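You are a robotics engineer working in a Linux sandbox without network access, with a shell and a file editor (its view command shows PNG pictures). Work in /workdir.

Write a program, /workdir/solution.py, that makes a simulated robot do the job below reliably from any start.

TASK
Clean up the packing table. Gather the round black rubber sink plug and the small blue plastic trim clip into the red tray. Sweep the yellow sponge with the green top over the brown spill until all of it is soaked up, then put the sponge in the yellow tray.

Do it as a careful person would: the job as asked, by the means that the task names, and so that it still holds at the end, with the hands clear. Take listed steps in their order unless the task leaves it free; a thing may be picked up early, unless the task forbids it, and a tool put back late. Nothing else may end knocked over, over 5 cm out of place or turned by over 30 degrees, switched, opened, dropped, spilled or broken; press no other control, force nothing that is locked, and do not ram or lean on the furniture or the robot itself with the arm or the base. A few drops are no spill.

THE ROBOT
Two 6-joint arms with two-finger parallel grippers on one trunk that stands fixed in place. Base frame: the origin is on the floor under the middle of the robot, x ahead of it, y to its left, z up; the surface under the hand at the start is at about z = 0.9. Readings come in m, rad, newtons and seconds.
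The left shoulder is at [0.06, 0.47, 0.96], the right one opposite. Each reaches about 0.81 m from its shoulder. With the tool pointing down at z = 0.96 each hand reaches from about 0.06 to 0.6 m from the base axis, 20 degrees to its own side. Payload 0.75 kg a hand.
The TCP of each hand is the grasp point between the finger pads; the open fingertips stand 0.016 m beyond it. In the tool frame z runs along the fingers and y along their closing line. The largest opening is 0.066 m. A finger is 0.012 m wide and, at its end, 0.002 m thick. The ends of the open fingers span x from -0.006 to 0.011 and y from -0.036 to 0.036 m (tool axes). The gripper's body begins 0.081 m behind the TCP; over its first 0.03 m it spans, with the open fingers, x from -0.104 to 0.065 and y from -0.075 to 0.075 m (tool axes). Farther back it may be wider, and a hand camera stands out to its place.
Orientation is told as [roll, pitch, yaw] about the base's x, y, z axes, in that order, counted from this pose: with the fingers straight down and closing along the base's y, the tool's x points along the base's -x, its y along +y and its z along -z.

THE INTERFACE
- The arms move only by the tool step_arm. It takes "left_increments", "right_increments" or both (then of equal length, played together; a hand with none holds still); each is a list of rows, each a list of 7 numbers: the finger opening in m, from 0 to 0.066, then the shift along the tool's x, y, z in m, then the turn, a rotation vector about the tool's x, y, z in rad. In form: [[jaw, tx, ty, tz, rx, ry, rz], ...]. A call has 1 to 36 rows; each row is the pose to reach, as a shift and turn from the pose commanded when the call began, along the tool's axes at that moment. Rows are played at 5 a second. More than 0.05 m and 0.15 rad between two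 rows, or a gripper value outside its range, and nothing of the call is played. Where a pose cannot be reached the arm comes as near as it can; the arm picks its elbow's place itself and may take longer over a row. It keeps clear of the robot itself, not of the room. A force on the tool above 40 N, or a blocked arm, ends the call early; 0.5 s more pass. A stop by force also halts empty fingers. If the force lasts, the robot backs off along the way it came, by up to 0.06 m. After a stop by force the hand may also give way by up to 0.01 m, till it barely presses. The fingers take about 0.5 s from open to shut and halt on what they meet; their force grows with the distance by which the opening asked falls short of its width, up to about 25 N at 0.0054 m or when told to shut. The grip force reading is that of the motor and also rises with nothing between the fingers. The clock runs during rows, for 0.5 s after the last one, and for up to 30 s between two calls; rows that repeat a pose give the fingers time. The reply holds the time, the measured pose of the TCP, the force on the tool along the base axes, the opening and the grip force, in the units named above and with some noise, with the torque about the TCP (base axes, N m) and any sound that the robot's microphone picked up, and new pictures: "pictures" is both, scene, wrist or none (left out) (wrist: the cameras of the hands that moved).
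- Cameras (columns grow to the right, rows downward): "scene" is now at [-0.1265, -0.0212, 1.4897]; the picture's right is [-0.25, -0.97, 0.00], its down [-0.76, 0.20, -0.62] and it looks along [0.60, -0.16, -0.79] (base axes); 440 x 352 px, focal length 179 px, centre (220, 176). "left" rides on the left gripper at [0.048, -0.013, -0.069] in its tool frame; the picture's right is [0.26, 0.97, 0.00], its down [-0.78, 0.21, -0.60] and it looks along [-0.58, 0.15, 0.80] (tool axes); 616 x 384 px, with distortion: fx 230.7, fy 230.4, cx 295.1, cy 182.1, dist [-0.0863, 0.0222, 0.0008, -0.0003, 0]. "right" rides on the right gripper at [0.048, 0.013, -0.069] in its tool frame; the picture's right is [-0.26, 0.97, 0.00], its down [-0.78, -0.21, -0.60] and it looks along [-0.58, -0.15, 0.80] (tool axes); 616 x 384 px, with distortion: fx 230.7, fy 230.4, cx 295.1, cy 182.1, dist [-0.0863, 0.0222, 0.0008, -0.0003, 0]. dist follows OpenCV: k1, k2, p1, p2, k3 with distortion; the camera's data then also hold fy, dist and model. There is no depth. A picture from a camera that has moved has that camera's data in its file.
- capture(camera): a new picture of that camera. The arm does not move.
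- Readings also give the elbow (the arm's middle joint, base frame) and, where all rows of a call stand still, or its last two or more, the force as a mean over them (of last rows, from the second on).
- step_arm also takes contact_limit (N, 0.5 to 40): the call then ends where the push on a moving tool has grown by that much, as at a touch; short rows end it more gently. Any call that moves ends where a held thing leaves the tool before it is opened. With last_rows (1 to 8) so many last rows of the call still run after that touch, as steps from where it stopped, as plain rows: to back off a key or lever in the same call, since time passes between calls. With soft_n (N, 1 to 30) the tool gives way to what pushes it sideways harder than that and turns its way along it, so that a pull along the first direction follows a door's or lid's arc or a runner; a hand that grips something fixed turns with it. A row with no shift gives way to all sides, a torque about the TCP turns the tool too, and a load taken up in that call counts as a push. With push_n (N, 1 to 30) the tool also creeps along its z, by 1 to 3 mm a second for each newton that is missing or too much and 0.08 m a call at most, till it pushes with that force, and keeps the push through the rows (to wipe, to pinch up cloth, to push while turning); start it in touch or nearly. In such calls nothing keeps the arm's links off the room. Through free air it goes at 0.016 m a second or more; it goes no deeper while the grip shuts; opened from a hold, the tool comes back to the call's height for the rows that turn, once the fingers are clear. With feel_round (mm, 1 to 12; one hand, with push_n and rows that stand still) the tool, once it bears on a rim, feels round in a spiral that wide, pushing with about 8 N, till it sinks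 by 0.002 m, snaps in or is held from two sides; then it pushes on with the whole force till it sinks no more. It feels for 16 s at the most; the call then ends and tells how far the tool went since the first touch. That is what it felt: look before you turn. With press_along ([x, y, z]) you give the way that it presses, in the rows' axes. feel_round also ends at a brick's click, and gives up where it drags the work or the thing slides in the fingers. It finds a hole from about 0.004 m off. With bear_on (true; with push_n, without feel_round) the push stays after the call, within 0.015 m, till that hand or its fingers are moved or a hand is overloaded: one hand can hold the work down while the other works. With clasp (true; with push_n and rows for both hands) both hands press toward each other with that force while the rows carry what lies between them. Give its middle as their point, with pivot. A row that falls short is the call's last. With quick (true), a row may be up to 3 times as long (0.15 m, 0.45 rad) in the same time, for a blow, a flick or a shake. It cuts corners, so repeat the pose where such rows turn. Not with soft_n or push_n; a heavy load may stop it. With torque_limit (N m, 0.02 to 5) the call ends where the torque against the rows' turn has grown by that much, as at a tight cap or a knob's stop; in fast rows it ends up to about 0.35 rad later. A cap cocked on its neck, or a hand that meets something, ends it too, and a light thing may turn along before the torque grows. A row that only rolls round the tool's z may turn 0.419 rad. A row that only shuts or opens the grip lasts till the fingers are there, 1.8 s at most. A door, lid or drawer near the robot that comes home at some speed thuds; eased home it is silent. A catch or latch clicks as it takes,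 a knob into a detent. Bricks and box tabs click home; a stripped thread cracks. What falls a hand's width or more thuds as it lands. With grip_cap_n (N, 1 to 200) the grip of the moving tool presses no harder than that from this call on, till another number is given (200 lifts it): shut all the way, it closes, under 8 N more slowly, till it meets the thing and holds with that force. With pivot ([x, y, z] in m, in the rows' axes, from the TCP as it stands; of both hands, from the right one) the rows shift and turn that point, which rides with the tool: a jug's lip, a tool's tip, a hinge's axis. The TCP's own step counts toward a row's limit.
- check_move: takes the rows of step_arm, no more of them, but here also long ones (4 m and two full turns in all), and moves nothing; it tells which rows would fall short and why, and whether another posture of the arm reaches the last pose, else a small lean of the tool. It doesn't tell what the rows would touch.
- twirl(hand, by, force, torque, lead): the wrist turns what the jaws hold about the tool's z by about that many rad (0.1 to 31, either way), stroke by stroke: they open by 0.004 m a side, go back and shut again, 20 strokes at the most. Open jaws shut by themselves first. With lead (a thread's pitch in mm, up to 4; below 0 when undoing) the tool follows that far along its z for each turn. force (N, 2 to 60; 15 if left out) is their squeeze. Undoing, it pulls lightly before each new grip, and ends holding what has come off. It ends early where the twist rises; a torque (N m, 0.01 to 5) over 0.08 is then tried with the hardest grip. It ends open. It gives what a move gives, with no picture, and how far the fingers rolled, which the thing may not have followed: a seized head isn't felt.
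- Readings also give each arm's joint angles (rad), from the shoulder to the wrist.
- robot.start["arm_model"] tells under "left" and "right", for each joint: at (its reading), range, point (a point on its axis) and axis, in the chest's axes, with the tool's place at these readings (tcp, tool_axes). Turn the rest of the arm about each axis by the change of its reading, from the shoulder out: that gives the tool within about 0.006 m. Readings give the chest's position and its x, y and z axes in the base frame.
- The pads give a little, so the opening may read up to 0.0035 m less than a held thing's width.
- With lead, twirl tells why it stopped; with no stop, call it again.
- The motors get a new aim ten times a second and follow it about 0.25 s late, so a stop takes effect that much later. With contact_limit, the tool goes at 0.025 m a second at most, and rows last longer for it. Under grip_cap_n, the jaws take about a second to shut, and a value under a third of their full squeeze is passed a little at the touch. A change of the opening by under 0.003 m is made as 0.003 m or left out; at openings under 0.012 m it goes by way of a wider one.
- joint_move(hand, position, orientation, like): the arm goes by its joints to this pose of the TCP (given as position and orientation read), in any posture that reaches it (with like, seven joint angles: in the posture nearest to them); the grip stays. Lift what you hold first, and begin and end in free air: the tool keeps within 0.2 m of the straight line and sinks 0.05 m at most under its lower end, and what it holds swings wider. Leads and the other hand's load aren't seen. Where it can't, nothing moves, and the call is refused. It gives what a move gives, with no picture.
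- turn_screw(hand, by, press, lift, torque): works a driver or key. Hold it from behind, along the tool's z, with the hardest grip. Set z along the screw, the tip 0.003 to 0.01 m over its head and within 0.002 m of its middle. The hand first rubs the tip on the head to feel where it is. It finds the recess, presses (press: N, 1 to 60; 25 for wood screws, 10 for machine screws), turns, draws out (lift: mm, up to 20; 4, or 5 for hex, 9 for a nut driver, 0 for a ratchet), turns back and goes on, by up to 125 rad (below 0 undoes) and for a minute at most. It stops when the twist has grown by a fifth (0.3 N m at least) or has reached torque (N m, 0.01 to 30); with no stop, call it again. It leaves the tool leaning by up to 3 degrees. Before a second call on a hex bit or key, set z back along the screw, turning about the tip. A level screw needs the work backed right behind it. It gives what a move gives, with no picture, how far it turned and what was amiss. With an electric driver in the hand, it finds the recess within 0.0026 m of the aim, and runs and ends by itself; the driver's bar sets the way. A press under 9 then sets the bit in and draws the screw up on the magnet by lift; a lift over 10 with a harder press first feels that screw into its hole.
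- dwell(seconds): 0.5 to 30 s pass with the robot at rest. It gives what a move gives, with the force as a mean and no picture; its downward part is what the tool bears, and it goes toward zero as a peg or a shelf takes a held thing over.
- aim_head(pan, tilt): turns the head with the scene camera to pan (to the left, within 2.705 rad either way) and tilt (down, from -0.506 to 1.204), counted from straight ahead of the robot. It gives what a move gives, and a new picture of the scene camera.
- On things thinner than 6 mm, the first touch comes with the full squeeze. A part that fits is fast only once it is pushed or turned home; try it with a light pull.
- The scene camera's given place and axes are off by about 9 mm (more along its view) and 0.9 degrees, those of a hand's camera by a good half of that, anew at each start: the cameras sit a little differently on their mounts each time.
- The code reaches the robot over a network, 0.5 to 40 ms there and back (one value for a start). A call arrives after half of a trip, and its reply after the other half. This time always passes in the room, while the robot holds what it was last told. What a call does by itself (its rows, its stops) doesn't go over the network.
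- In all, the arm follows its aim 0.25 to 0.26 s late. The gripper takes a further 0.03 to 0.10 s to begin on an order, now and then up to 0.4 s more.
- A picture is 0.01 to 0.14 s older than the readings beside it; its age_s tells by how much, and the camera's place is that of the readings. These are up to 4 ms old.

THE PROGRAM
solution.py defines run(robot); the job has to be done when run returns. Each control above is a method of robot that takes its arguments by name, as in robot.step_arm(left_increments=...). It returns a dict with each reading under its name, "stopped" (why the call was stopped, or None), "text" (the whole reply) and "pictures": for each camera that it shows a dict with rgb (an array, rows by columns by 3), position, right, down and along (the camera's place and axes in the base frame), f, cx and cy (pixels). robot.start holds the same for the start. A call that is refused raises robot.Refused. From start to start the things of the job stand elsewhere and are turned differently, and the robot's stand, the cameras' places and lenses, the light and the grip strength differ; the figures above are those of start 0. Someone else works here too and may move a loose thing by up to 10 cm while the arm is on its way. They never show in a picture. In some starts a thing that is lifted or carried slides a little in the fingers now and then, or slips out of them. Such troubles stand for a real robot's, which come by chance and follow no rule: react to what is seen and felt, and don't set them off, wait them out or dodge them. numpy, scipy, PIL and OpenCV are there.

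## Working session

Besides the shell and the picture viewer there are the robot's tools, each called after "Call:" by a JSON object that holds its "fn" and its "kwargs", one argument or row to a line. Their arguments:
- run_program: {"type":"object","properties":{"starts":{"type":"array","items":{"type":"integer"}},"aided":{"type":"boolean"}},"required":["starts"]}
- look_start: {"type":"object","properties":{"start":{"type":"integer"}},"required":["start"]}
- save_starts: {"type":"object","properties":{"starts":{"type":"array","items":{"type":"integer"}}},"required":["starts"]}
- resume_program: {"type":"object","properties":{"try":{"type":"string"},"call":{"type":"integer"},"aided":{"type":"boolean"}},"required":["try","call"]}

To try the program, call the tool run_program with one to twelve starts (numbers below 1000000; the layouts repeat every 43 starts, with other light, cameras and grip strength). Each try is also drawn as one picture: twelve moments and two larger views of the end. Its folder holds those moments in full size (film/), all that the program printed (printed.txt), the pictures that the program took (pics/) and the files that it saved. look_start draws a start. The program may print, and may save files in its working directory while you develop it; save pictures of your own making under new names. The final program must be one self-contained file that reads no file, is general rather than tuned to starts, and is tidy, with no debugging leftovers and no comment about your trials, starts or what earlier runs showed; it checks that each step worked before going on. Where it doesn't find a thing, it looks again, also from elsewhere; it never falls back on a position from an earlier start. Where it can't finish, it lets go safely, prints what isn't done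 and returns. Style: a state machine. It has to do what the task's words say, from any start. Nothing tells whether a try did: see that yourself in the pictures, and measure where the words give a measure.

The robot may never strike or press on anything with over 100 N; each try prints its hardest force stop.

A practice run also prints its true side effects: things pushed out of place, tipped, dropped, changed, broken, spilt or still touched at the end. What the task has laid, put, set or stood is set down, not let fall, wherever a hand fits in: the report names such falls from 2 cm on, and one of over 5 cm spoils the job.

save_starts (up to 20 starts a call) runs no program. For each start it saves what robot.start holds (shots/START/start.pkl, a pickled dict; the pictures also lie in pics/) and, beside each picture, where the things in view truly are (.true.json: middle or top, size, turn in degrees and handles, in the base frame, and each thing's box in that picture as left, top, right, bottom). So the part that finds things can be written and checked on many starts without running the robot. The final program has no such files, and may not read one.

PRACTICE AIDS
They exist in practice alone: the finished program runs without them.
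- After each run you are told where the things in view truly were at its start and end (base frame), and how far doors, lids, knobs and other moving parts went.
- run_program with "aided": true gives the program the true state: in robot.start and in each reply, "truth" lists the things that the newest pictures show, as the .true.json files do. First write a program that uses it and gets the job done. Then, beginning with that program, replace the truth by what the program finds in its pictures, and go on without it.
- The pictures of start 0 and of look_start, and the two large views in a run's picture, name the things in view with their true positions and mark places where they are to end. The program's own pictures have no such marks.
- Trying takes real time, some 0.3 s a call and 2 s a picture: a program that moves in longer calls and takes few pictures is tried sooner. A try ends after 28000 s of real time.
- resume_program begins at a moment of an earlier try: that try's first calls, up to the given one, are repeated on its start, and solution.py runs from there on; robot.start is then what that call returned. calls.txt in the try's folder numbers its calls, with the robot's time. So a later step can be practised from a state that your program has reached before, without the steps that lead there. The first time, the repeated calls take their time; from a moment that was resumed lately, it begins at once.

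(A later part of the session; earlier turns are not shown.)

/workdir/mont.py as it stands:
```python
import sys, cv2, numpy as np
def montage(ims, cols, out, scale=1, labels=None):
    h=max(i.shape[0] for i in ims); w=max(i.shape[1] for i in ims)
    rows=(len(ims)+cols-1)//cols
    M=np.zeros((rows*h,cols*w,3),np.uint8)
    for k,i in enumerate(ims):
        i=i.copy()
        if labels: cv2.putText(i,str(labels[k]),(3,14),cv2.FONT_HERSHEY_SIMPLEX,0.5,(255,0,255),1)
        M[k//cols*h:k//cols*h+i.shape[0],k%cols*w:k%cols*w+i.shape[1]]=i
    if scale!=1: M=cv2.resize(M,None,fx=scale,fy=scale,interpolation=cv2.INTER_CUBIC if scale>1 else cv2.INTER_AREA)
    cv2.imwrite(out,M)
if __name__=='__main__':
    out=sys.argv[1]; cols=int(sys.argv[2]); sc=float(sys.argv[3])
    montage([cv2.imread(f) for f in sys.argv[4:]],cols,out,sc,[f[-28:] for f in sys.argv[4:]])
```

```bash
cd /workdir; cat src/d_planning.py
```

```text
# ---------------------------------------------------------------- choosing poses

def hand_outline(opening):
    """Points on the fingers and on the gripper's body, in the tool's axes."""
    fingers = [[x, side * (opening / 2 + thick), TIP - s] for s in np.arange(0, 0.085, 0.005) for side in (1, -1)
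               for x in (-0.006 - 0.28 * s, 0, 0.006 + 0.3 * s) for thick in (0, min(0.002 + 0.55 * s, 0.04))]
    body = itertools.product(np.linspace(-0.104, 0.065, 7), np.linspace(-0.075, 0.075, 7), [-0.081])
    camera = itertools.product((0.047, 0.073), (-0.028, 0, 0.028), [-0.065])
    return np.array(fingers), np.array([*body, *camera])


def carried(poses, points):
    return poses[:, None, :3] + np.einsum("nij,pj->npi", tool_axes(poses), points)


def clearance(poses, opening, obstacles, tray=None):
    """For each pose, the room round the hand. The fingers are to go inside `tray`, one of the obstacles."""
    fingers, body = (carried(poses, points) for points in hand_outline(opening))
    gaps = [body[..., Z].min(1) - TABLE]
    for thing, place in obstacles.items():
        gaps += [thing.gap(fingers, place, thing is tray).min(1), thing.gap(body, place).min(1)]
    return np.min(gaps, 0)


def choose(slack, room, cost, ample=0.012):
    """The index of the option that is easiest to reach and has the most room, up to what is ample, for its cost."""
    if slack.max() < LEAST_SLACK:
        raise Setback("it lies out of reach")
    best = int(np.argmax(np.where(slack >= LEAST_SLACK, 0.5 * slack + np.minimum(room, ample) - cost, -np.inf)))
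    dbg('    choose: slack %.4f room %.4f cost %.4f' % (slack[best], room[best], cost[best]))
    return best


def plan_pick(hand, part, place, opening, obstacles):
    """The pose for pinching a small part, with the fingertips on the table."""
    bearing = hand.bearing(place)
    if part is PLUG:
        yaws = [(bearing + turn, 0.002 * abs(turn)) for turn in np.linspace(-1.75, 1.75, 15)]
    else:
        yaws = [(bearing + wrap(place[2] + quarter * math.pi / 2 + skew - bearing), 0.012 * abs(skew) + 0.01 * (quarter % 2))
                for quarter in range(4) for skew in (-0.4, -0.2, 0, 0.2, 0.4)]
        yaws = [(yaw, cost + 0.001 * abs(yaw - bearing)) for yaw, cost in yaws]
    poses, costs = [], []
    for (yaw, cost), lean, short in itertools.product(yaws, np.arange(-0.2, 0.9, 0.025), (0, 0.006)):
        ahead = 0.008 * math.tan(lean) - 0.006 * math.sin(lean) * abs(math.tan(lean)) - short
        poses.append(pointing(place[:2] + ahead * heading(yaw), 0.006 * abs(math.sin(lean)), yaw, lean))
        costs.append(cost + 0.01 * abs(lean) + short)
    poses = np.array(poses)
    return poses[choose(hand.slack(poses), clearance(poses, opening, obstacles), np.array(costs))]


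def plan_set_down(hand, part, grip, opening, tray, obstacles, neighbour):
    """The pose for setting a part on the red tray's floor, to one side, clear of the part that is there."""
    bearing = hand.bearing(tray)
    steps = np.linspace(-0.032, 0.032, 9)
    spots = tray[:2] + np.array(list(itertools.product(steps, steps))) @ rot(UP * tray[2])[:2, :2].T
    yaws = bearing + wrap(tray[2] - bearing, math.pi / 8) + np.arange(-4, 5) * math.pi / 8
    leans = np.arange(0, 0.9, 0.08)
    options = np.array([[*spot, yaw, lean] for spot, yaw, lean in itertools.product(spots, yaws, leans)])
    xy, yaw, lean = options[:, :2], options[:, 2], options[:, 3]
    radius = part.size[:2].max()
    height = WALL + np.maximum(0.006 * np.sin(lean), radius * np.abs(np.sin(lean - grip[LEAN])))
    poses = np.array([pointing(*option) for option in zip(xy, height, yaw, lean)])
    slack = hand.slack(poses + [0, 0, 0.03, 0, 0, 0])
    room = np.full(len(poses), -1.0)
    room[slack > 0] = clearance(poses[slack > 0], opening, obstacles, RED_TRAY)
    room = np.minimum(room, RED_TRAY.size[X] - WALL - radius - np.abs(in_frame(xy, tray)).max(1))
    cost = 0.004 * np.abs(lean - grip[LEAN]) + 0.0005 * np.abs(yaw - bearing)
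    if neighbour is None:
        cost -= 0.35 * np.linalg.norm(xy - tray[:2], axis=1)
    else:
        cost -= 0.35 * np.minimum(np.linalg.norm(xy - neighbour[:2], axis=1), 0.045)
    return poses[choose(slack, room, cost, ample=0.005)]


def beside_sponge(place, yaw, lean, along):
    """A pose on the ramp that leads the fingers down on either side of the sponge, so far along it from its middle."""
    height = max(0.02 - 0.8 * (along + 0.05), GRIP_HEIGHT) + 0.006 * math.sin(lean)
    return shifted(pointing(place, height, yaw + wrap(place[2] - yaw, math.pi), lean), ahead=along)


def plan_slide(hand, place, wanted_lean, obstacles):
    """The yaw and lean for sliding the open fingers over an end of the sponge, the lean to grip it, and the room."""
    bearing = hand.bearing(place)
    options = [(bearing + wrap(place[2] + turn - bearing), min(lean, most), lean)
               for turn in (0, math.pi) for lean in np.arange(0, 0.66, 0.05) for most in (0.0, 0.1, 0.2, 0.4, 0.6)]
    poses = np.array([beside_sponge(place, yaw, lean, along) for yaw, first, last in options
                      for along, lean in ((-0.1, first), (-0.07, first), (-0.04, first), (-0.01, first), (0.0, last))])
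    slack = hand.slack(poses).reshape(len(options), -1).min(1)
    room = clearance(poses, OPEN, obstacles).reshape(len(options), -1).min(1)
    cost = [0.02 * abs(last - wanted_lean) + 0.01 * abs(first - 0.2) + 0.002 * abs(yaw - bearing)
            for yaw, first, last in options]
    best = choose(slack, room, np.array(cost))
    return *options[best], room[best]


def plan_wipe(hand, spill, grip, ahead, obstacles, nearness):
    """Strokes side by side that take the sponge over every point of the spill, each as its two end poses."""
    centre, plans, covers = spill.mean(0), [], []
    half = np.array([SPONGE.size[X] - 0.004, SPONGE_SQUEEZE / 2 + 0.002])
    rim = slab(2 * half[X], 2 * half[Y], 0.008, [0.0])[:, :2]
    rim = np.vstack([rim, (rim * [1, 0]), (rim * [0, 1])])
    for yaw in hand.bearing(centre) + np.linspace(-1.6, 1.6, 17):
        points = in_frame(spill, np.r_[centre, yaw])
        low, high = points.min(0), points.max(0)
        reach = max((high[Y] - low[Y]) / 2 - 0.005, 0.015)
        alongs = np.arange(min(low[X], high[X] - 0.06), high[X] - 0.005, 0.003)
        strokes, cover = [], np.full(len(points), -1.0)
        for left in (low[Y] + high[Y]) / 2 + np.linspace(-reach, reach, 5):
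            poses = np.array([shifted(np.r_[centre, grip[Z], yaw, grip[LEAN], grip[ROLL]], ahead=along - ahead, left=left)
                              for along in alongs])
            free = (hand.slack(poses) > LEAST_SLACK) & (clearance(poses, SPONGE_SQUEEZE, obstacles) > 0.004 - nearness)
            turn = rot(UP * yaw)[:2, :2]
            edges = poses[:, None, :2] + (rim + [ahead, 0]) @ turn.T
            edges = np.concatenate([edges, np.full((*edges.shape[:2], 1), TABLE)], -1)
            for thing, place in obstacles.items():
                free &= thing.gap(edges, place).min(1) > 0.008 - nearness
            if free.any():
                first = int(np.argmax(free))
                last = first + int(np.argmin(np.r_[free[first:], False])) - 1
                strokes.append((poses[first], poses[last]))
                inside = np.c_[points[:, X] - alongs[first] + half[X], alongs[last] + half[X] - points[:, X],
                               half[Y] - np.abs(points[:, Y] - left)]
                cover = np.maximum(cover, inside.min(1))
        plans.append(strokes)
        covers.append(min(cover.min(), 0.015) + 0.001 * len(strokes))
    best = choose(np.array([AMPLE_SLACK * bool(strokes) for strokes in plans]), np.zeros(len(plans)),
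                  0.001 * np.abs(np.linspace(-1.6, 1.6, 17)) - covers)
    return plans[best]


def plan_stow(hand, grip, ahead, tray):
    """The pose in which the held sponge meets the yellow tray's floor, and the one in which it has come to lie flat."""
    bearing = hand.bearing(tray)
    rim = slab(2 * SPONGE.size[X], 2 * SPONGE.size[Y], 0.008, [0.0])[:, :2]
    below = drawn_back(grip, -TIP)[Z] - TABLE
    touching, flat, rooms, costs = [], [], [], []
    for yaw in bearing + wrap(tray[2] - bearing, math.pi / 24) + np.arange(-10, 11) * math.pi / 24:
        edge = in_frame(tray[:2] + rim @ rot(UP * yaw)[:2, :2].T, tray)
        for tilt in np.arange(-0.3, 0.7, 0.025):
            end = -math.copysign(SPONGE.size[X], tilt)
            low_edge = rot(UP * tilt)[:2, :2] @ [ahead + end, -below]
            pose = pointing(tray[:2] - (ahead + 0.003) * heading(yaw), WALL + below, yaw, grip[LEAN] + tilt)
            flat.append(pose)
            touching.append(shifted(pose, up=-low_edge[1] - below, ahead=0.6 * (ahead + end - low_edge[0])))
            rooms.append(YELLOW_TRAY.size[X] - WALL - np.abs(edge).max())
            costs.append(0.015 * abs(tilt) + 0.0005 * abs(yaw - bearing))
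    flat = np.array(flat)
    room = np.minimum(rooms, clearance(flat, OPEN, {YELLOW_TRAY: tray}, YELLOW_TRAY))
    best = choose(hand.slack(flat + [0, 0, 0.01, 0, 0, 0]), room, np.array(costs))
    return touching[best], flat[best]


def plan_push(hand, place, obstacles):
    """The pose beside the sponge, and the step from it, that push the sponge to where the open fingers have room."""
    bearing = hand.bearing(place)
    poses, steps, costs = [], [], []
    for quarter, length in itertools.product(range(4), (0.045, 0.09)):
        side = place[2] + quarter * math.pi / 2
        goal = place - [*(length * heading(side)), 0]
        gap = min(thing.gap(np.vstack(SPONGE.placed(goal)), at).min() for thing, at in obstacles.items())
        if gap < 0.005 or goal[X] < min(place[X] - 0.01, 0.36) or distance(goal, hand.shoulder) > 0.6:
            continue
        gain = min(plan_slide(hand, goal, 0.2, obstacles)[-1], 0.012)
        for turn, lean, apart in itertools.product((0, math.pi), np.arange(-0.4, 0.51, 0.1), (0.014, 0.009, 0.004)):
            overhang = max(0.0, 0.02 * lean * math.cos(turn))
            spot = place[:2] + (SPONGE.size[quarter % 2] + apart + overhang) * heading(side)
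            poses.append(pointing(spot, 0.014, bearing + wrap(side + turn - bearing), lean))
            steps.append(np.r_[-(length + 0.006) * heading(side), 0, 0, 0, 0])
            costs.append(0.002 * abs(lean) + 0.001 * abs(poses[-1][YAW] - bearing) + 0.05 * length - 0.5 * (gain + apart))
    if not poses:
        raise Setback("the sponge is hemmed in")
    poses = np.array(poses)
    best = choose(hand.slack(poses), clearance(poses, PUSHING, obstacles), np.array(costs), ample=0.006)
    return poses[best], steps[best]
```

```bash
cd /workdir; cat src/e_job.py
```

```text
# ---------------------------------------------------------------- the job

class State(Enum):
    SURVEY = auto()
    FIND_PART = auto()
    PICK_PART = auto()
    SET_DOWN_PART = auto()
    FIND_TRAY = auto()
    MAP_SPILL = auto()
    FIND_SPONGE = auto()
    LEVEL_SPONGE = auto()
    FREE_SPONGE = auto()
    PICK_SPONGE = auto()
    WIPE = auto()
    CHECK_SPILL = auto()
    STOW_SPONGE = auto()
    LEAVE_SPONGE = auto()
    UNHOOK_SPONGE = auto()
    WITHDRAW = auto()
    DONE = auto()


PARKED = {"left": (0.22, 0.47, 1.12, -0.5, 0, 0), "right": (0.22, -0.47, 1.14, 0.5, 0, 0)}
LOOKOUTS = {"left": ((0.30, 0.12), (0.27, 0.29), (0.44, 0.30), (0.43, 0.10), (0.22, 0.10), (0.32, -0.03)),
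            "right": ((0.30, -0.25), (0.43, -0.22), (0.30, -0.08), (0.22, -0.22), (0.42, -0.06))}
WATCH = np.array([0.33, 0.27, 1.10, -1.0, 0, 0])
TABLE_MIDDLE = (0.43, -0.05)
SPONGE_CARRY = 0.07 + SAG
ATTEMPTS = 8


class Job:
    """The state machine. Each state is a method that checks its own outcome and gives the next state."""

    def __init__(self, robot):
        self.robot = robot
        self.left, self.right = Hand(robot, "left"), Hand(robot, "right")
        self.goals = [PLUG, CLIP, "spill", SPONGE]
        self.visits, self.undone = Counter(), []
        self.grip = self.spill = self.spill_outline = self.slide = self.lie = self.stowed = None
        self.spill_offset = self.tray_offset = self.witness = None
        self.tray_found = False
        self.ahead = 0.0

    def run(self):
        state = State.SURVEY
        while state is not State.DONE:
            dbg('STATE', state.name)
            self.visits[state] += 1
            try:
                state = getattr(self, state.name.lower())() if self.visits[state] <= ATTEMPTS else self.give_up()
            except (Setback, self.robot.Refused) as setback:
                print(f"{state.name}: {setback}")
                dbg('SETBACK', setback)
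                if self.stowed is None:
                    self.make_safe(let_go=False)
                state = self.resume()
        print("Not done: " + ", ".join(self.undone) if self.undone else "The job is done.")

    def resume(self):
        """The state from which the present goal is pursued, by what the hands hold."""
        if not self.goals:
            return State.WITHDRAW
        if self.goals[0] in (PLUG, CLIP):
            return State.SET_DOWN_PART if self.left.load else State.FIND_PART
        if not self.tray_found:
            return State.FIND_TRAY
        if self.goals[0] == "spill" and self.spill is None:
            return State.MAP_SPILL
        if self.stowed is not None:
            return State.LEAVE_SPONGE
        if not self.right.load:
            return State.FIND_SPONGE
        return State.WIPE if self.goals[0] == "spill" else State.STOW_SPONGE

    def next_goal(self):
        self.goals.pop(0)
        self.visits.clear()
        return self.resume()

    def give_up(self):
        if not self.goals:
            self.undone.append("withdrawing the hands")
            return State.DONE
        goal = self.goals[0]
        self.undone.append("wiping up the spill" if goal == "spill" else f"putting away the {goal.name}")
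        self.stowed = None
        self.make_safe(let_go=goal != "spill")
        return self.next_goal()

    def make_safe(self, let_go):
        """Lifts the hands off the table. What they hold is kept, or set down where they are."""
        for hand in (self.left, self.right):
            try:
                if hand.holding() and let_go:
                    hand.lower(np.r_[hand.pose[:Z], self.grip[Z], hand.pose[YAW:]])
                if hand.load and (let_go or not hand.holding()):
                    hand.release(hand.width + 0.007)
                if hand is self.right and not hand.load and hand.jaw == SPONGE_SQUEEZE:
                    hand.release()
                height = self.grip[Z] + 0.05 if hand.load else TABLE + 0.1
                if hand.pose[Z] < height:
                    hand.rise_by(height - hand.pose[Z])
                if not hand.load and hand.jaw < OPEN:
                    hand.move(jaw=OPEN, rest=2)
            except (Setback, self.robot.Refused) as setback:
                print(f"While making the {hand.side} hand safe: {setback}")

    # ---- finding things

    def park(self, hand):
        goal = hand.within_reach(np.array(PARKED[hand.side]))
        if distance(hand.aim, goal) > 0.01 and not hand.load:
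            hand.travel(goal, height=0.18, look=hand.calibrations < CALIBRATIONS)
            if hand.calibrations < CALIBRATIONS:
                hand.look()

    def head_view(self):
        self.park(self.left)
        self.park(self.right)
        return View(self.robot.aim_head(pan=0.0, tilt=0.8)["pictures"]["scene"])

    def hints(self, hand, thing):
        """Where a thing may be: where it was last seen, and what the head and the lookouts show."""
        def likely(view):
            return [blob.place for blob in candidates(view, thing)[:2] if blob.match > 0.4]

        if thing in hand.places:
            yield hand.places[thing]
        if thing is not CLIP:
            yield from likely(self.head_view())
        for spot in LOOKOUTS[hand.side]:
            hand.travel(np.r_[spot, TABLE + 0.2, 0, 0, 0], look=True)
            yield from likely(hand.look())

    def locate(self, hand, thing):
        """Brings the hand's camera over a thing and measures its place. Gives None for a sponge that leans."""
        small = thing in (PLUG, CLIP)
        for hint in self.hints(hand, thing):
            for _ in range(2):
                try:
                    hand.travel(hand.above(hint, 0.13 if small else 0.17), look=True)
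                except Setback:
                    break
                if thing is SPONGE:
                    self.lie = sponge_lie(hand.look(), hint)
                    if self.lie is not None and not self.lie.level(0.16):
                        return None
                place = hand.see(thing, hint, FINE if small else COARSE)
                if place is None:
                    break
                if distance(place, hint) < 0.04:
                    return place
                hint = place
        raise Setback(f"the {thing.name} is nowhere to be seen")

    def survey(self):
        view = self.head_view()
        places = {}
        for thing in (RED_TRAY, YELLOW_TRAY, SPONGE, PLUG, CARTON_END):
            blobs = [b for b in candidates(view, thing) if b.match > 0.4
                     and all(distance(b.place, place) > 0.04 for place in places.values())]
            if blobs:
                places[thing] = blobs[0].place
        if CARTON_END in places:
            end = places.pop(CARTON_END)
            away = heading(end[2]) * np.sign(heading(end[2]) @ (end[:2] - view.position[:2]))
            places[CARTON] = end + [*(CARTON.size[X] * away), 0]
        dbg('    head', {thing.name: place for thing, place in places.items()})
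        self.left.places.update(places)
        self.right.places.update(places)
        return self.resume()

    # ---- gathering the plug and the clip

    def in_red_tray(self, part):
        tray = self.locate(self.left, RED_TRAY)
        blobs = [b for b in candidates(self.left.look(), part) if b.match > 0.3 and RED_TRAY.holds(tray, b.place)]
        dbg('    in tray', part.name, [(b.place, round(b.match, 2)) for b in blobs])
        if blobs:
            self.left.places[part] = blobs[0].place
        return bool(blobs)

    def find_part(self):
        if self.in_red_tray(self.goals[0]):
            return self.next_goal()
        self.locate(self.left, self.goals[0])
        return State.PICK_PART

    def pick_part(self):
        hand, part = self.left, self.goals[0]
        opening, least, most, gentle = (OPEN, 0.036, 0.054, 10) if part is PLUG else (0.042, 0.004, 0.027, 4)
        place = hand.places[part]
        goal = plan_pick(hand, part, place, opening, hand.obstacles)
        hand.travel(drawn_back(goal, 0.08), look=True)
        place = hand.confirm(part, within=0.025)
        goal = plan_pick(hand, part, place, opening, hand.obstacles)
        hand.move(drawn_back(goal, 0.08), drawn_back(goal, 0.04), look=True)
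        goal[:2] += hand.confirm(part)[:2] - place[:2]
        hand.move(jaw=opening)
        if hand.lower(goal) > 0.012:
            raise Setback(f"the fingers met something above the {part.name}")
        hand.move(jaw=0.0, rest=3, grip_cap_n=15)
        if not least < hand.width < most:
            hand.release(opening)
            raise Setback(f"the fingers missed the {part.name}")
        hand.load, self.grip = part, hand.pose
        hand.rise_by(0.005, grip_cap_n=gentle)
        return State.SET_DOWN_PART

    def set_down_part(self):
        hand, part = self.left, self.goals[0]
        height = self.grip[Z] - TABLE + RED_TRAY.size[Z] + 0.02 + SAG
        tray = hand.places[RED_TRAY] if self.visits[State.SET_DOWN_PART] < 3 else self.locate(hand, RED_TRAY)
        opening = min(hand.width + 0.007, OPEN)
        lookout = shifted(hand.above(tray, 0.065), ahead=-0.035)
        hand.travel(np.r_[lookout[:Z], TABLE + height, lookout[YAW:]], height=height, look=True)
        tray = hand.confirm(RED_TRAY, within=0.03)
        neighbour = hand.places.get(PLUG) if part is CLIP else None
        goal = plan_set_down(hand, part, self.grip, opening, tray, hand.obstacles, neighbour)
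        hand.travel(shifted(goal, up=0.05 + SAG), height=height)
        hand.nudge(shifted(goal, up=0.05))
        if hand.lower(goal) > 0.018:
            raise Setback(f"the {part.name} met something above the tray's floor")
        hand.release(opening)
        hand.rise_by(0.05 + SAG)
        hand.move(jaw=OPEN)
        hand.places.pop(part)
        if not self.in_red_tray(part):
            raise Setback(f"the {part.name} is not in the red tray")
        return self.next_goal()

    # ---- wiping up the spill

    def find_tray(self):
        """Both hands measure the yellow tray, so that the left can later look for the right."""
        left, right = self.left, self.right
        tray = self.locate(right, YELLOW_TRAY)
        right.travel(shifted(right.above(tray, 0.08), ahead=-0.015), height=0.06, look=True)
        tray = right.confirm(YELLOW_TRAY, within=0.03)
        left.travel(WATCH, look=True)
        watched = left.see(YELLOW_TRAY, tray, COARSE)
        self.tray_found, self.tray_offset = True, None if watched is None else tray - watched
        return self.resume()

    def view_of(self, centre, eye):
        """A picture of the table round a centre, by a hand or, with None, by the head."""
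        if eye is None:
            return self.head_view()
        eye.travel(eye.above(centre, 0.15), look=True)
        return eye.look()

    def map_spill(self):
        """The right hand needs the spill's outline for wiping, and another camera for checking the wipe."""
        centre, radius, outlines = np.array(TABLE_MIDDLE), 0.25, {}
        for eye in (None, self.left, self.right):
            outline = find_spill(self.view_of(centre, eye), centre, radius, (eye or self.right).obstacles)
            if outline is not None:
                dbg('    spill', eye and eye.side, outline.mean(0), np.ptp(outline, axis=0), len(outline))
                self.spill = outlines[eye] = outline
                centre, radius = outline.mean(0), 0.12
            if eye is self.left:
                eye.travel(WATCH)
        if not outlines:
            raise Setback("the spill is nowhere to be seen")
        self.right.see(RED_TRAY, self.right.places.get(RED_TRAY))
        self.witness = self.left if self.left in outlines else None
        self.spill_outline = outlines.get(self.witness, self.spill)
        self.spill_offset = centre - self.spill_outline.mean(0)
        return State.FIND_SPONGE

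    def find_sponge(self):
        hand = self.right
        place = self.locate(hand, SPONGE)
        if place is None:
            return State.LEVEL_SPONGE
        if self.goals[0] is SPONGE and YELLOW_TRAY.holds(hand.places[YELLOW_TRAY], place):
            dbg('    sponge top in tray', in_frame(place, hand.places[YELLOW_TRAY]))
            return self.next_goal()
        if CARTON in hand.places:
            hand.places[CARTON] = refine_carton(hand.look(), hand.places[CARTON])
        wanted_lean = np.clip(hand.above(hand.places[YELLOW_TRAY], 0.01)[LEAN], 0.2, 0.45)
        *self.slide, room = plan_slide(hand, place, wanted_lean, hand.obstacles)
        return State.PICK_SPONGE if room > 0.004 else State.FREE_SPONGE

    def level_sponge(self):
        """Presses on a sponge that rests on an edge and draws it off: into the yellow tray if it is over that."""
        hand, tray, lie = self.right, self.right.places[YELLOW_TRAY], self.lie
        bottom = lie.top - SPONGE.size[Z] * lie.normal
        if YELLOW_TRAY.holds(tray, bottom):
            step = tray[:2] - bottom[:2]
        else:
            step = 0.04 * lie.normal[:2] / max(np.linalg.norm(lie.normal[:2]), 0.1)
        start = pointing(lie.top, lie.top[Z] - TABLE - 0.014, hand.bearing(lie.top), hand.above(lie.top, 0.02)[LEAN])
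        end = pointing(lie.top[:2] + step, SPONGE.size[Z] - 0.012, start[YAW], start[LEAN])
        hand.travel(shifted(start, up=0.05), height=0.1, jaw=0.02)
        hand.nudge(hand.within_reach(shifted(start, up=0.025)))
        hand.move(hand.within_reach(start), hand.within_reach(end), stride=0.005)
        hand.rise_by(0.06, stride=0.01)
        hand.move(jaw=OPEN)
        hand.places[SPONGE] = np.r_[lie.top[:2] + step, 0]
        return State.FIND_SPONGE

    def free_sponge(self):
        """Pushes the sponge away from what stands too near it for the open fingers."""
        hand = self.right
        place = hand.places[SPONGE]
        start, step = plan_push(hand, place, hand.obstacles)
        hand.travel(pointing(place, 0, start[YAW], start[LEAN], back=0.12), look=True)
        start[:2] += hand.confirm(SPONGE, within=0.02)[:2] - place[:2]
        hand.travel(shifted(start, up=0.075), height=0.1, jaw=PUSHING)
        if hand.lower(start, beyond=0.0) > 0.012:
            raise Setback("the fingers met something beside the sponge")
        hand.move(shifted(hand.pose, up=0.002) + step, stride=0.01)
        hand.move(hand.aim - 0.012 * step / np.linalg.norm(step))
        hand.rise_by(0.08)
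        hand.move(jaw=OPEN)
        hand.places[SPONGE] = hand.places[SPONGE] + [*step[:2], 0]
        return State.FIND_SPONGE

    def pick_sponge(self):
        """The sponge is as wide as the fingers open, so they slide on over its end, steered by a picture a step."""
        hand, (yaw, first_lean, last_lean) = self.right, self.slide
        hand.travel(shifted(beside_sponge(hand.places[SPONGE], yaw, first_lean, -0.09), up=0.018), look=True)
        place = first = hand.confirm(SPONGE, within=0.02)
        hand.nudge(beside_sponge(place, yaw, first_lean, -0.08))
        along = -0.07
        for _ in range(20):
            hand.nudge(beside_sponge(place, yaw, first_lean, along), look=True)
            place = hand.confirm(SPONGE, within=0.02)
            skew = wrap(place[2] - hand.pose[YAW], math.pi)
            along, aside = in_frame(drawn_back(hand.pose, -TIP), np.r_[place[:2], hand.pose[YAW] + skew])
            dbg('    slide %.1f %.1f %.1f' % (along * 1000, aside * 1000, math.degrees(skew)))
            if along > -0.016 or distance(place, first) > 0.03:
                break
            along += 0.007 if abs(aside) < 0.0015 and abs(skew) < 0.035 else 0.003
        if along > -0.025:
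            hand.nudge(shifted(beside_sponge(place, yaw, last_lean, -0.008), up=0.002))
            hand.settle(beside_sponge(place, yaw, last_lean, -0.005))
            hand.move(jaw=SPONGE_SQUEEZE, rest=3)
            hand.move(rest=2, look=True)
            self.ahead = hand.sponge_ahead(hand.pose)
        if along <= -0.025 or hand.squeeze < 2.0 or abs(self.ahead) > 0.025:
            raise Setback("the fingers have no good hold of the sponge")
        hand.load, self.grip = SPONGE, hand.pose
        hand.rise_by(0.03)
        return self.resume()

    def wipe(self):
        hand = self.right
        strokes = plan_wipe(hand, self.spill, self.grip, self.ahead, hand.obstacles, 0.004 * self.visits[State.CHECK_SPILL])
        hand.travel(shifted(strokes[0][0], up=0.025), height=SPONGE_CARRY)
        hand.nudge(shifted(strokes[0][0], up=0.008))
        press = 0.005
        for start, end in strokes:
            hand.move(shifted(start, up=-press))
            for goal in (end, start):
                hand.move(shifted(goal, up=-press), stride=0.008)
                press = float(np.clip(press + 0.5 * (hand.pose[Z] - self.grip[Z] + 0.004), -0.003, 0.011))
        hand.rise_by(0.04)
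        return State.CHECK_SPILL

    def check_spill(self):
        left, right = self.left, self.right
        centre = self.spill_outline.mean(0)
        right.travel(np.r_[centre + [0.0, -0.18], TABLE + SPONGE_CARRY, 0.6, self.grip[LEAN:]], height=SPONGE_CARRY, look=True)
        self.ahead = right.sponge_ahead(self.grip)
        remains = remains_of(self.view_of(centre, self.witness), self.spill_outline)
        dbg('    remains', len(remains), remains.mean(0) if len(remains) else '')
        left.travel(WATCH)
        if not len(remains):
            return self.next_goal()
        self.spill = remains + self.spill_offset
        return State.WIPE

    # ---- putting the sponge away

    def tray_has_moved(self):
        """The left hand looks at the yellow tray and passes its new place on to the right."""
        watched = self.left.see(YELLOW_TRAY, None)
        if watched is None or self.tray_offset is None:
            return False
        moved = distance(watched + self.tray_offset, self.right.places[YELLOW_TRAY]) > 0.012
        dbg('    watched', (watched + self.tray_offset - self.right.places[YELLOW_TRAY]) * 1000)
        if moved:
            self.right.places[YELLOW_TRAY] = watched + self.tray_offset
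        return moved

    def stow_sponge(self):
        hand = self.right
        self.left.travel(WATCH, look=True)
        self.tray_has_moved()
        touching, _ = plan_stow(hand, self.grip, self.ahead, hand.places[YELLOW_TRAY])
        hand.travel(shifted(touching, up=0.035 + SAG), height=SPONGE_CARRY + 0.01, look=True)
        self.ahead = hand.sponge_ahead(self.grip)
        self.left.move(look=True)
        if self.tray_has_moved():
            raise Setback("the yellow tray is not where it was")
        tray = hand.places[YELLOW_TRAY]
        touching, flat = plan_stow(hand, self.grip, self.ahead, tray)
        hand.nudge(shifted(touching, up=0.04))
        hand.lower(touching, beyond=0.0)
        hand.settle(flat)
        hand.release()
        self.stowed, hand.places[SPONGE] = flat, np.r_[tray[:2], flat[YAW]]
        return State.LEAVE_SPONGE

    def leave_sponge(self):
        """A fingertip can catch in the sponge's side, so the hand rises in steps and sees that the sponge stays."""
        hand = self.right
        for height in (0.034, 0.048):
            goal = hand.within_reach(shifted(self.stowed, up=height))
            hand.nudge(goal, stride=0.006)
            hand.nudge(goal, look=True)
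            lie = sponge_lie(hand.look(), hand.places[SPONGE])
            if lie is None or not lie.level(0.1):
                return State.UNHOOK_SPONGE
        self.stowed = None
        hand.rise_by(0.03)
        return State.FIND_SPONGE

    def unhook_sponge(self):
        """Takes the sponge back down, and centres it between the fingers for another try."""
        hand = self.right
        hand.nudge(shifted(hand.pose, up=-0.018), stride=0.006)
        hand.settle(np.r_[hand.pose[:Z], self.stowed[Z:]])
        hand.move(jaw=SPONGE_SQUEEZE, rest=3)
        hand.release()
        return State.LEAVE_SPONGE

    def withdraw(self):
        self.park(self.right)
        self.park(self.left)
        return State.DONE


def run(robot):
    Job(robot).run()
```

```bash
cd /workdir; cat build.py; cat dev/side.py dev/inject.py; cat tr.sh; cat dev/ed.py; cat dev/pics.py; ls; ls dev; ls runs 2>/dev/null | tail -20
```

```text
import sys,glob,re
src=''.join(open(f).read() for f in sorted(glob.glob('/workdir/src/[a-z]_*.py')))
if 'final' in sys.argv:
    src=''.join(l for l in src.splitlines(True) if not l.strip().startswith('dbg('))
else:
    for f in sys.argv[1:]: src+=open(f).read()
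    src+=open('/workdir/dev/proxy.py').read()
compile(src,'solution.py','exec')
open('/workdir/solution.py','w').write(src); print(len(src.splitlines()),'lines')
SEED=0

_move=Hand.move
_todo={}
def _faulty(self,*wp,**k):
    import inspect
    fn=[f.function for f in inspect.stack()[1:4]]
    key=(self.load.name,fn[1]) if self.load and fn[0]=='travel' else None
    if key in _todo and distance(self.aim,wp[-1])>0.03:
        share=_todo.pop(key); n=len(wp)-1; u=share*(n-1); i=int(u)
        cut=wp[i]+(u-i)*(wp[min(i+1,n)]-wp[i])
        _move(self,*wp[:i+1],cut); load,jaw=self.load,self.jaw; self.load=None
        _move(self,jaw=OPEN if load is SPONGE else min(OPEN,self.width+0.012),rest=3); _move(self,jaw=jaw,rest=3); self.load=load
        print('INJECT',key,'share %.2f'%share,self.pose[:3].round(3))
        raise Setback(f"the {self.load.name} slipped out of the fingers")
    return _move(self,*wp,**k)
Hand.move=_faulty
def run(robot):
    rng=np.random.default_rng(int(robot.start['left_position'][0]*1e4)+SEED)
    _todo.update({('sink plug','set_down_part'):rng.uniform(0.1,1),('trim clip','set_down_part'):rng.uniform(0.1,1)})
    _todo[('sponge',str(rng.choice(['wipe','stow_sponge','stow_sponge','stow_sponge'])))]=rng.uniform(0.3,0.9)
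    Job(robot).run()
#!/bin/bash
# usage: tr.sh run from to   (brief trace without moves when 4th arg given)
f=/workdir/runs/$1/trace.txt
if [ -n "$4" ]; then awk -v a="$2" -v b="$3" '$0~a{f=1} f&&$0~b{exit} f{print}' $f | grep -v '^  #' | cut -c1-170
else awk -v a="$2" -v b="$3" '$0~a{f=1} f&&$0~b{exit} f{print}' $f | sed 's/ pic *//' | cut -c1-170; fi
def sub(path,old,new):
    s=open(path).read(); assert s.count(old)==1,(path,old[:60],s.count(old)); open(path,'w').write(s.replace(old,new))
def between(path,a,b,new):
    s=open(path).read(); i=s.index(a); j=s.index(b,i) if b else len(s); open(path,'w').write(s[:i]+new+s[j:])
A='/workdir/src/a_geometry.py'; J='/workdir/src/e_job.py'; P='/workdir/src/d_planning.py'; B='/workdir/src/b_seeing.py'; C='/workdir/src/c_arm.py'
import sys,pickle,cv2,numpy as np; sys.path.insert(0,'/workdir')
from mont import montage
run=sys.argv[1]; cols=int(sys.argv[2]); sc=float(sys.argv[3]); log=pickle.load(open(f'/workdir/runs/{run}/log.pkl','rb'))
idx=[]
for a in sys.argv[4:]:
    if '-' in a: lo,hi=a.split('-'); idx+=range(int(lo),min(int(hi)+1,len(log)))
    else: idx.append(int(a))
ims=[];lab=[]
for i in idx:
    for c,p in (log[i][2].get('pictures') or {}).items(): ims.append(np.ascontiguousarray(p['rgb'][...,::-1])); lab.append(f'{i} {c}')
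montage(ims,cols,'/workdir/tmp/a.png',sc,lab); print(lab)
build.py
dev
geo.py
mont.py
pics
runs
shots
solution.py
src
start0
tmp
tr.sh
base0.py
base1.py
core.py
d1.py
d10.py
d11.py
d2.py
d3.py
d4.py
d5.py
d6.py
d7.py
d8.py
d9.py
ed.py
exp10.py
exp11.py
exp3.py
exp4.py
exp5.py
exp6.py
exp7.py
exp8.py
exp9.py
explib.py
inject.py
kin.py
lib.py
mk11.py
pics.py
proxy.py
sag.py
side.py
sp1.py
sp2.py
stow.py
sum.py
t1.py
t2.py
tab11.py
tips.py
truth.py
vis1.py
wiped.py
029_start0
029_start12
029_start14
029_start15
029_start16
029_start17
030_start14
030_start18
030_start19
030_start2
030_start3
030_start4
030_start5
030_start9
031_start43
031_start44
031_start45
031_start46
031_start47
031_start48
```

```bash
cd /workdir; ./tr.sh 031_start43 'STATE STOW' 'zzz' | head -90; python3 dev/pics.py 031_start43 4 0.6 176-200
```

```text
STATE STOW_SPONGE
  #139 l t=264.1 n=4 p=[0.3338, 0.2649, 1.0872] o=[-0.002, 0.056, -1.002] F=[10.87, -9.16, 4.2] w=0.0655 ff=0.1
    fit yellow tray [ 0.6434 -0.1395  1.4021] err [-0.1 -0. ] -0.0003 match 0.98 misfit 0.15 shown 0.90 belied 0.10
    see yellow tray [ 0.6434 -0.1395  1.4021] twist [-1.4 -0.9 -0. ] rise 0.0005
    watched [ 0.545  -0.0835 -2.7769]
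    choose: slack 0.0350 room 0.0021 cost 0.0019
  #140 r t=266.2 n=7 p=[0.4805, -0.2322, 1.0077] o=[0.026, -0.494, 0.581] F=[-12.4, -6.9, -4.6] w=0.0455 ff=5.5
  #141 r t=267.5 n=3 p=[0.4807, -0.2321, 1.0079] o=[0.026, -0.496, 0.581] F=[-9.03, -5.45, -1.78] w=0.0655 ff=0.1
  #142 r t=269.3 n=3 p=[0.4809, -0.232, 1.008] o=[0.025, -0.495, 0.583] F=[-4.96, -3.54, 0.31] w=0.0455 ff=0.0
SETBACK the sponge slipped out of the fingers
  #143 r t=270.6 n=3 p=[0.481, -0.2319, 1.008] o=[0.025, -0.495, 0.583] F=[-4.36, -3.18, 0.51] w=0.0525 ff=0.1
  #144 r t=271.8 n=2 p=[0.481, -0.2317, 1.008] o=[0.025, -0.495, 0.583] F=[-2.71, -1.71, 1.4] w=0.0655 ff=0.1
STATE FIND_SPONGE
  #145 r t=274.1 n=9 p=[0.3982, -0.2784, 1.0781] o=[0.018, 0.037, 0.52] F=[-6.04, -4.13, -9.02] w=0.0655 ff=0.1
    fit sponge [ 0.5013 -0.2234  0.5207] err [ 0.3 -1. ] -0.0003 match 0.97 misfit 0.10 shown 0.99 belied 0.01
    lie [ 0.5013 -0.2234  0.9306] tilt 1.0
    fit sponge [ 0.5036 -0.2225  0.5207] err [ 0.4 -0.9] -0.0003 match 0.97 misfit 0.10 shown 1.00 belied 0.00
    see sponge [ 0.5036 -0.2225  0.5207] twist [ 0.3 -2.4 -0. ] rise 0.0026
  #146 r t=276.4 n=7 p=[0.4742, -0.238, 1.0837] o=[0.018, -0.04, 0.513] F=[-19.28, -9.77, -12.25] w=0.0655 ff=0.1
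    fit sponge [ 0.5007 -0.2177  0.5225] err [ 0.3 -0.3] 0.0009 match 0.97 misfit 0.11 shown 1.00 belied 0.00
    lie [ 0.5007 -0.2177  0.9311] tilt 0.4
    fit sponge [ 0.5015 -0.2171  0.5225] err [ 0.2 -0.3] 0.0007 match 0.97 misfit 0.11 shown 1.00 belied 0.00
    see sponge [ 0.5015 -0.2171  0.5225] twist [ 0.6 -2.7 -0. ] rise 0.0033
    choose: slack 0.0350 room 0.0305 cost 0.0000
STATE PICK_SPONGE
  #147 r t=279.0 n=8 p=[0.4216, -0.2638, 0.9828] o=[0.017, -0.148, 0.518] F=[8.4, 4.5, 5.4] w=0.0655 ff=0.1
    fit sponge [ 0.5013 -0.222   0.5188] err [-1.1  0.9] 0.0013 match 0.92 misfit 0.22 shown 0.99 belied 0.01
    see sponge [ 0.5013 -0.222   0.5188] twist [-0.5 -1.8 -0. ] rise 0.0046
  #148 r t=280.1 n=2 p=[0.4285, -0.2613, 0.963] o=[0.021, -0.192, 0.518] F=[1.2, 3.0, 7.3] w=0.0655 ff=0.0
  #149 r t=281.0 n=2 p=[0.4335, -0.2607, 0.9428] o=[0.024, -0.162, 0.518] F=[-12.7, -5.2, -1.2] w=0.0655 ff=0.1
    fit sponge [ 0.5013 -0.2213  0.5174] err [-0.4  0.1] -0.0006 match 0.81 misfit 0.20 shown 0.99 belied 0.01
    see sponge [ 0.5013 -0.2213  0.5174] twist [-0.8 -1.7 -0. ] rise 0.0041
    slide -75.5 -0.8 -0.3
  #150 r t=282.2 n=2 p=[0.4388, -0.2569, 0.9472] o=[0.03, -0.183, 0.515] F=[-13.8, -6.7, -1.7] w=0.0655 ff=0.1
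    fit sponge [ 0.5012 -0.2208  0.5173] err [0.  0.1] -0.0004 match 0.80 misfit 0.26 shown 0.99 belied 0.01
    see sponge [ 0.5012 -0.2208  0.5173] twist [-0.8 -1.6 -0. ] rise 0.0036
    slide -68.9 -0.4 -0.2
  #151 r t=283.3 n=2 p=[0.445, -0.2538, 0.9429] o=[0.03, -0.181, 0.508] F=[-13.1, -7.2, -1.3] w=0.0655 ff=0.1
    fit sponge [ 0.5012 -0.2204  0.5179] err [-0.1 -0.1] 0.0002 match 0.76 misfit 0.27 shown 0.99 belied 0.01
    see sponge [ 0.5012 -0.2204  0.5179] twist [-0.9 -1.7  0. ] rise 0.0039
    slide -62.3 -1.2 0.3
  #152 r t=284.4 n=2 p=[0.4514, -0.2497, 0.938] o=[0.03, -0.182, 0.504] F=[-13.8, -7.2, -0.4] w=0.0655 ff=0.0
    fit sponge [ 0.5008 -0.2204  0.5187] err [-0.1 -0.1] -0.0003 match 0.74 misfit 0.28 shown 0.99 belied 0.01
    see sponge [ 0.5008 -0.2204  0.5187] twist [-1.  -1.7  0. ] rise 0.0036
    slide -54.3 -1.0 0.5
  #153 r t=285.5 n=2 p=[0.4565, -0.2461, 0.9299] o=[0.026, -0.183, 0.51] F=[-12.8, -8.5, -0.6] w=0.0655 ff=0.0
    fit sponge [ 0.5003 -0.2203  0.5198] err [ 0.  -0.1] -0.0 match 0.68 misfit 0.33 shown 0.99 belied 0.01
    see sponge [ 0.5003 -0.2203  0.5198] twist [-1.  -1.8 -0. ] rise 0.0036
    slide -47.6 -0.7 0.2
  #154 r t=286.6 n=2 p=[0.4636, -0.2413, 0.9266] o=[0.026, -0.185, 0.515] F=[-13.3, -8.8, -2.9] w=0.0658 ff=0.0
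    fit sponge [ 0.5034 -0.2198  3.6349] err [0.2 0.3] -0.0001 match 0.66 misfit 0.23 shown 0.98 belied 0.01
    see sponge [ 0.5034 -0.2198  3.6349] twist [-0.7 -1.6 -0. ] rise 0.0035
    slide -42.0 0.0 -1.5
  #155 r t=287.6 n=2 p=[0.4708, -0.237, 0.9252] o=[0.03, -0.182, 0.497] F=[-8.8, -5.9, -1.5] w=0.0658 ff=0.0
    fit sponge [ 0.5041 -0.2195  3.6289] err [-0.   0.1] 0.0001 match 0.61 misfit 0.26 shown 0.95 belied 0.01
    see sponge [ 0.5041 -0.2195  3.6289] twist [-0.8 -1.4  0. ] rise 0.0036
    slide -34.5 0.3 -0.8
  #156 r t=288.7 n=2 p=[0.4766, -0.2336, 0.9258] o=[0.024, -0.187, 0.48] F=[-14.8, -8.4, -3.2] w=0.0655 ff=0.0
    fit sponge [ 0.5058 -0.2192  3.6058] err [ 0.1 -0. ] -0.0005 match 0.61 misfit 0.35 shown 0.92 belied 0.01
    see sponge [ 0.5058 -0.2192  3.6058] twist [-0.7 -1.5 -0. ] rise 0.0031
    slide -29.3 0.3 -1.2
  #157 r t=289.8 n=2 p=[0.4826, -0.2301, 0.9252] o=[0.024, -0.183, 0.466] F=[-16.0, -8.0, -3.7] w=0.0655 ff=0.1
    fit sponge [ 0.5052 -0.2195  3.6023] err [ 0.  -0.3] -0.0003 match 0.59 misfit 0.49 shown 0.92 belied 0.01
    see sponge [ 0.5052 -0.2195  3.6023] twist [-0.6 -1.8 -0. ] rise 0.0029
    slide -21.7 0.6 -0.6
  #158 r t=290.9 n=2 p=[0.4887, -0.2272, 0.9259] o=[0.024, -0.178, 0.463] F=[-16.8, -8.8, -3.2] w=0.0658 ff=0.1
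    fit sponge [ 0.505  -0.2194  3.6008] err [-0.1 -0.1] -0.0 match 0.58 misfit 0.50 shown 0.94 belied 0.01
    see sponge [ 0.505  -0.2194  3.6008] twist [-0.8 -1.9 -0. ] rise 0.0028
    slide -14.9 0.2 -0.5
  #159 r t=292.4 n=4 p=[0.4941, -0.2269, 0.9158] o=[0.03, -0.396, 0.429] F=[16.8, 8.5, -1.9] w=0.0655 ff=0.0
  #160 r t=293.4 n=2 p=[0.4947, -0.2246, 0.9268] o=[0.028, -0.43, 0.447] F=[17.0, 7.6, -1.0] w=0.0658 ff=0.1
  #161 r t=294.8 n=3 p=[0.4946, -0.2244, 0.928] o=[0.024, -0.433, 0.454] F=[12.34, 6.46, -1.14] w=0.0442 ff=5.3
  #162 r t=295.7 n=2 p=[0.4945, -0.2244, 0.9281] o=[0.024, -0.433, 0.454] F=[10.36, 5.52, -1.69] w=0.0442 ff=5.5
    ahead 0.005924728847909885 0.020688576469568995
  #163 r t=297.4 n=3 p=[0.492, -0.2261, 0.9507] o=[0.023, -0.415, 0.454] F=[0.3, -1.1, -3.2] w=0.0476 ff=4.0
STATE STOW_SPONGE
  #164 l t=298.4 n=4 p=[0.3322, 0.2676, 1.0894] o=[0.0, 0.056, -0.998] F=[-0.6, 1.3, -1.1] w=0.0655 ff=0.1stopped in row 1 (right hand): the held thing left the tool; the
  #165 l t=299.7 n=4 p=[0.3314, 0.2677, 1.0919] o=[-0.005, 0.046, -0.996] F=[3.08, -2.99, -4.49] w=0.0655 ff=0.0
    fit yellow tray [ 0.6431 -0.1398  1.3996] err [-0. -0.] -0.0004 match 0.98 misfit 0.15 shown 0.87 belied 0.13
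    see yellow tray [ 0.6431 -0.1398  1.3996] twist [-1.4 -1.  -0. ] rise 0.0001
    watched [ 0.3053 -0.4088 -5.303 ]
    choose: slack 0.0340 room 0.0030 cost 0.0019
  #166 r t=302.4 n=10 p=[0.6269, -0.1493, 0.9783] o=[0.039, -0.618, 0.548] F=[-23.4, -11.0, -4.3] w=0.0463 ff=4.5
    ahead 0.00518557103459593 0.04513835582121825
  #167 l t=303.2 n=1 p=[0.3314, 0.2681, 1.0928] o=[-0.005, 0.044, -0.997] F=[4.0, -3.82, -3.14] w=0.0655 ff=0.0
    fit yellow tray [ 0.6383 -0.131   1.4086] err [1.  0.1] 0.0021 match 0.73 misfit 1.41 shown 0.84 belied 0.15
    choose: slack 0.0333 room 0.0030 cost 0.0019
  #168 r t=304.4 n=2 p=[0.6333, -0.1456, 0.9764] o=[0.033, -0.574, 0.564] F=[-28.5, -14.3, -7.8] w=0.0463 ff=4.6
  #169 r t=305.6 n=3 p=[0.6334, -0.1469, 0.9709] o=[0.03, -0.564, 0.562] F=[2.62, 1.33, 5.06] w=0.0463 ff=5.1
  #170 r t=306.7 n=3 p=[0.6325, -0.1472, 0.9598] o=[0.032, -0.56, 0.562] F=[7.97, 5.37, 6.49] w=0.0463 ff=4.7
['179 right', '187 right', '194 right']
```

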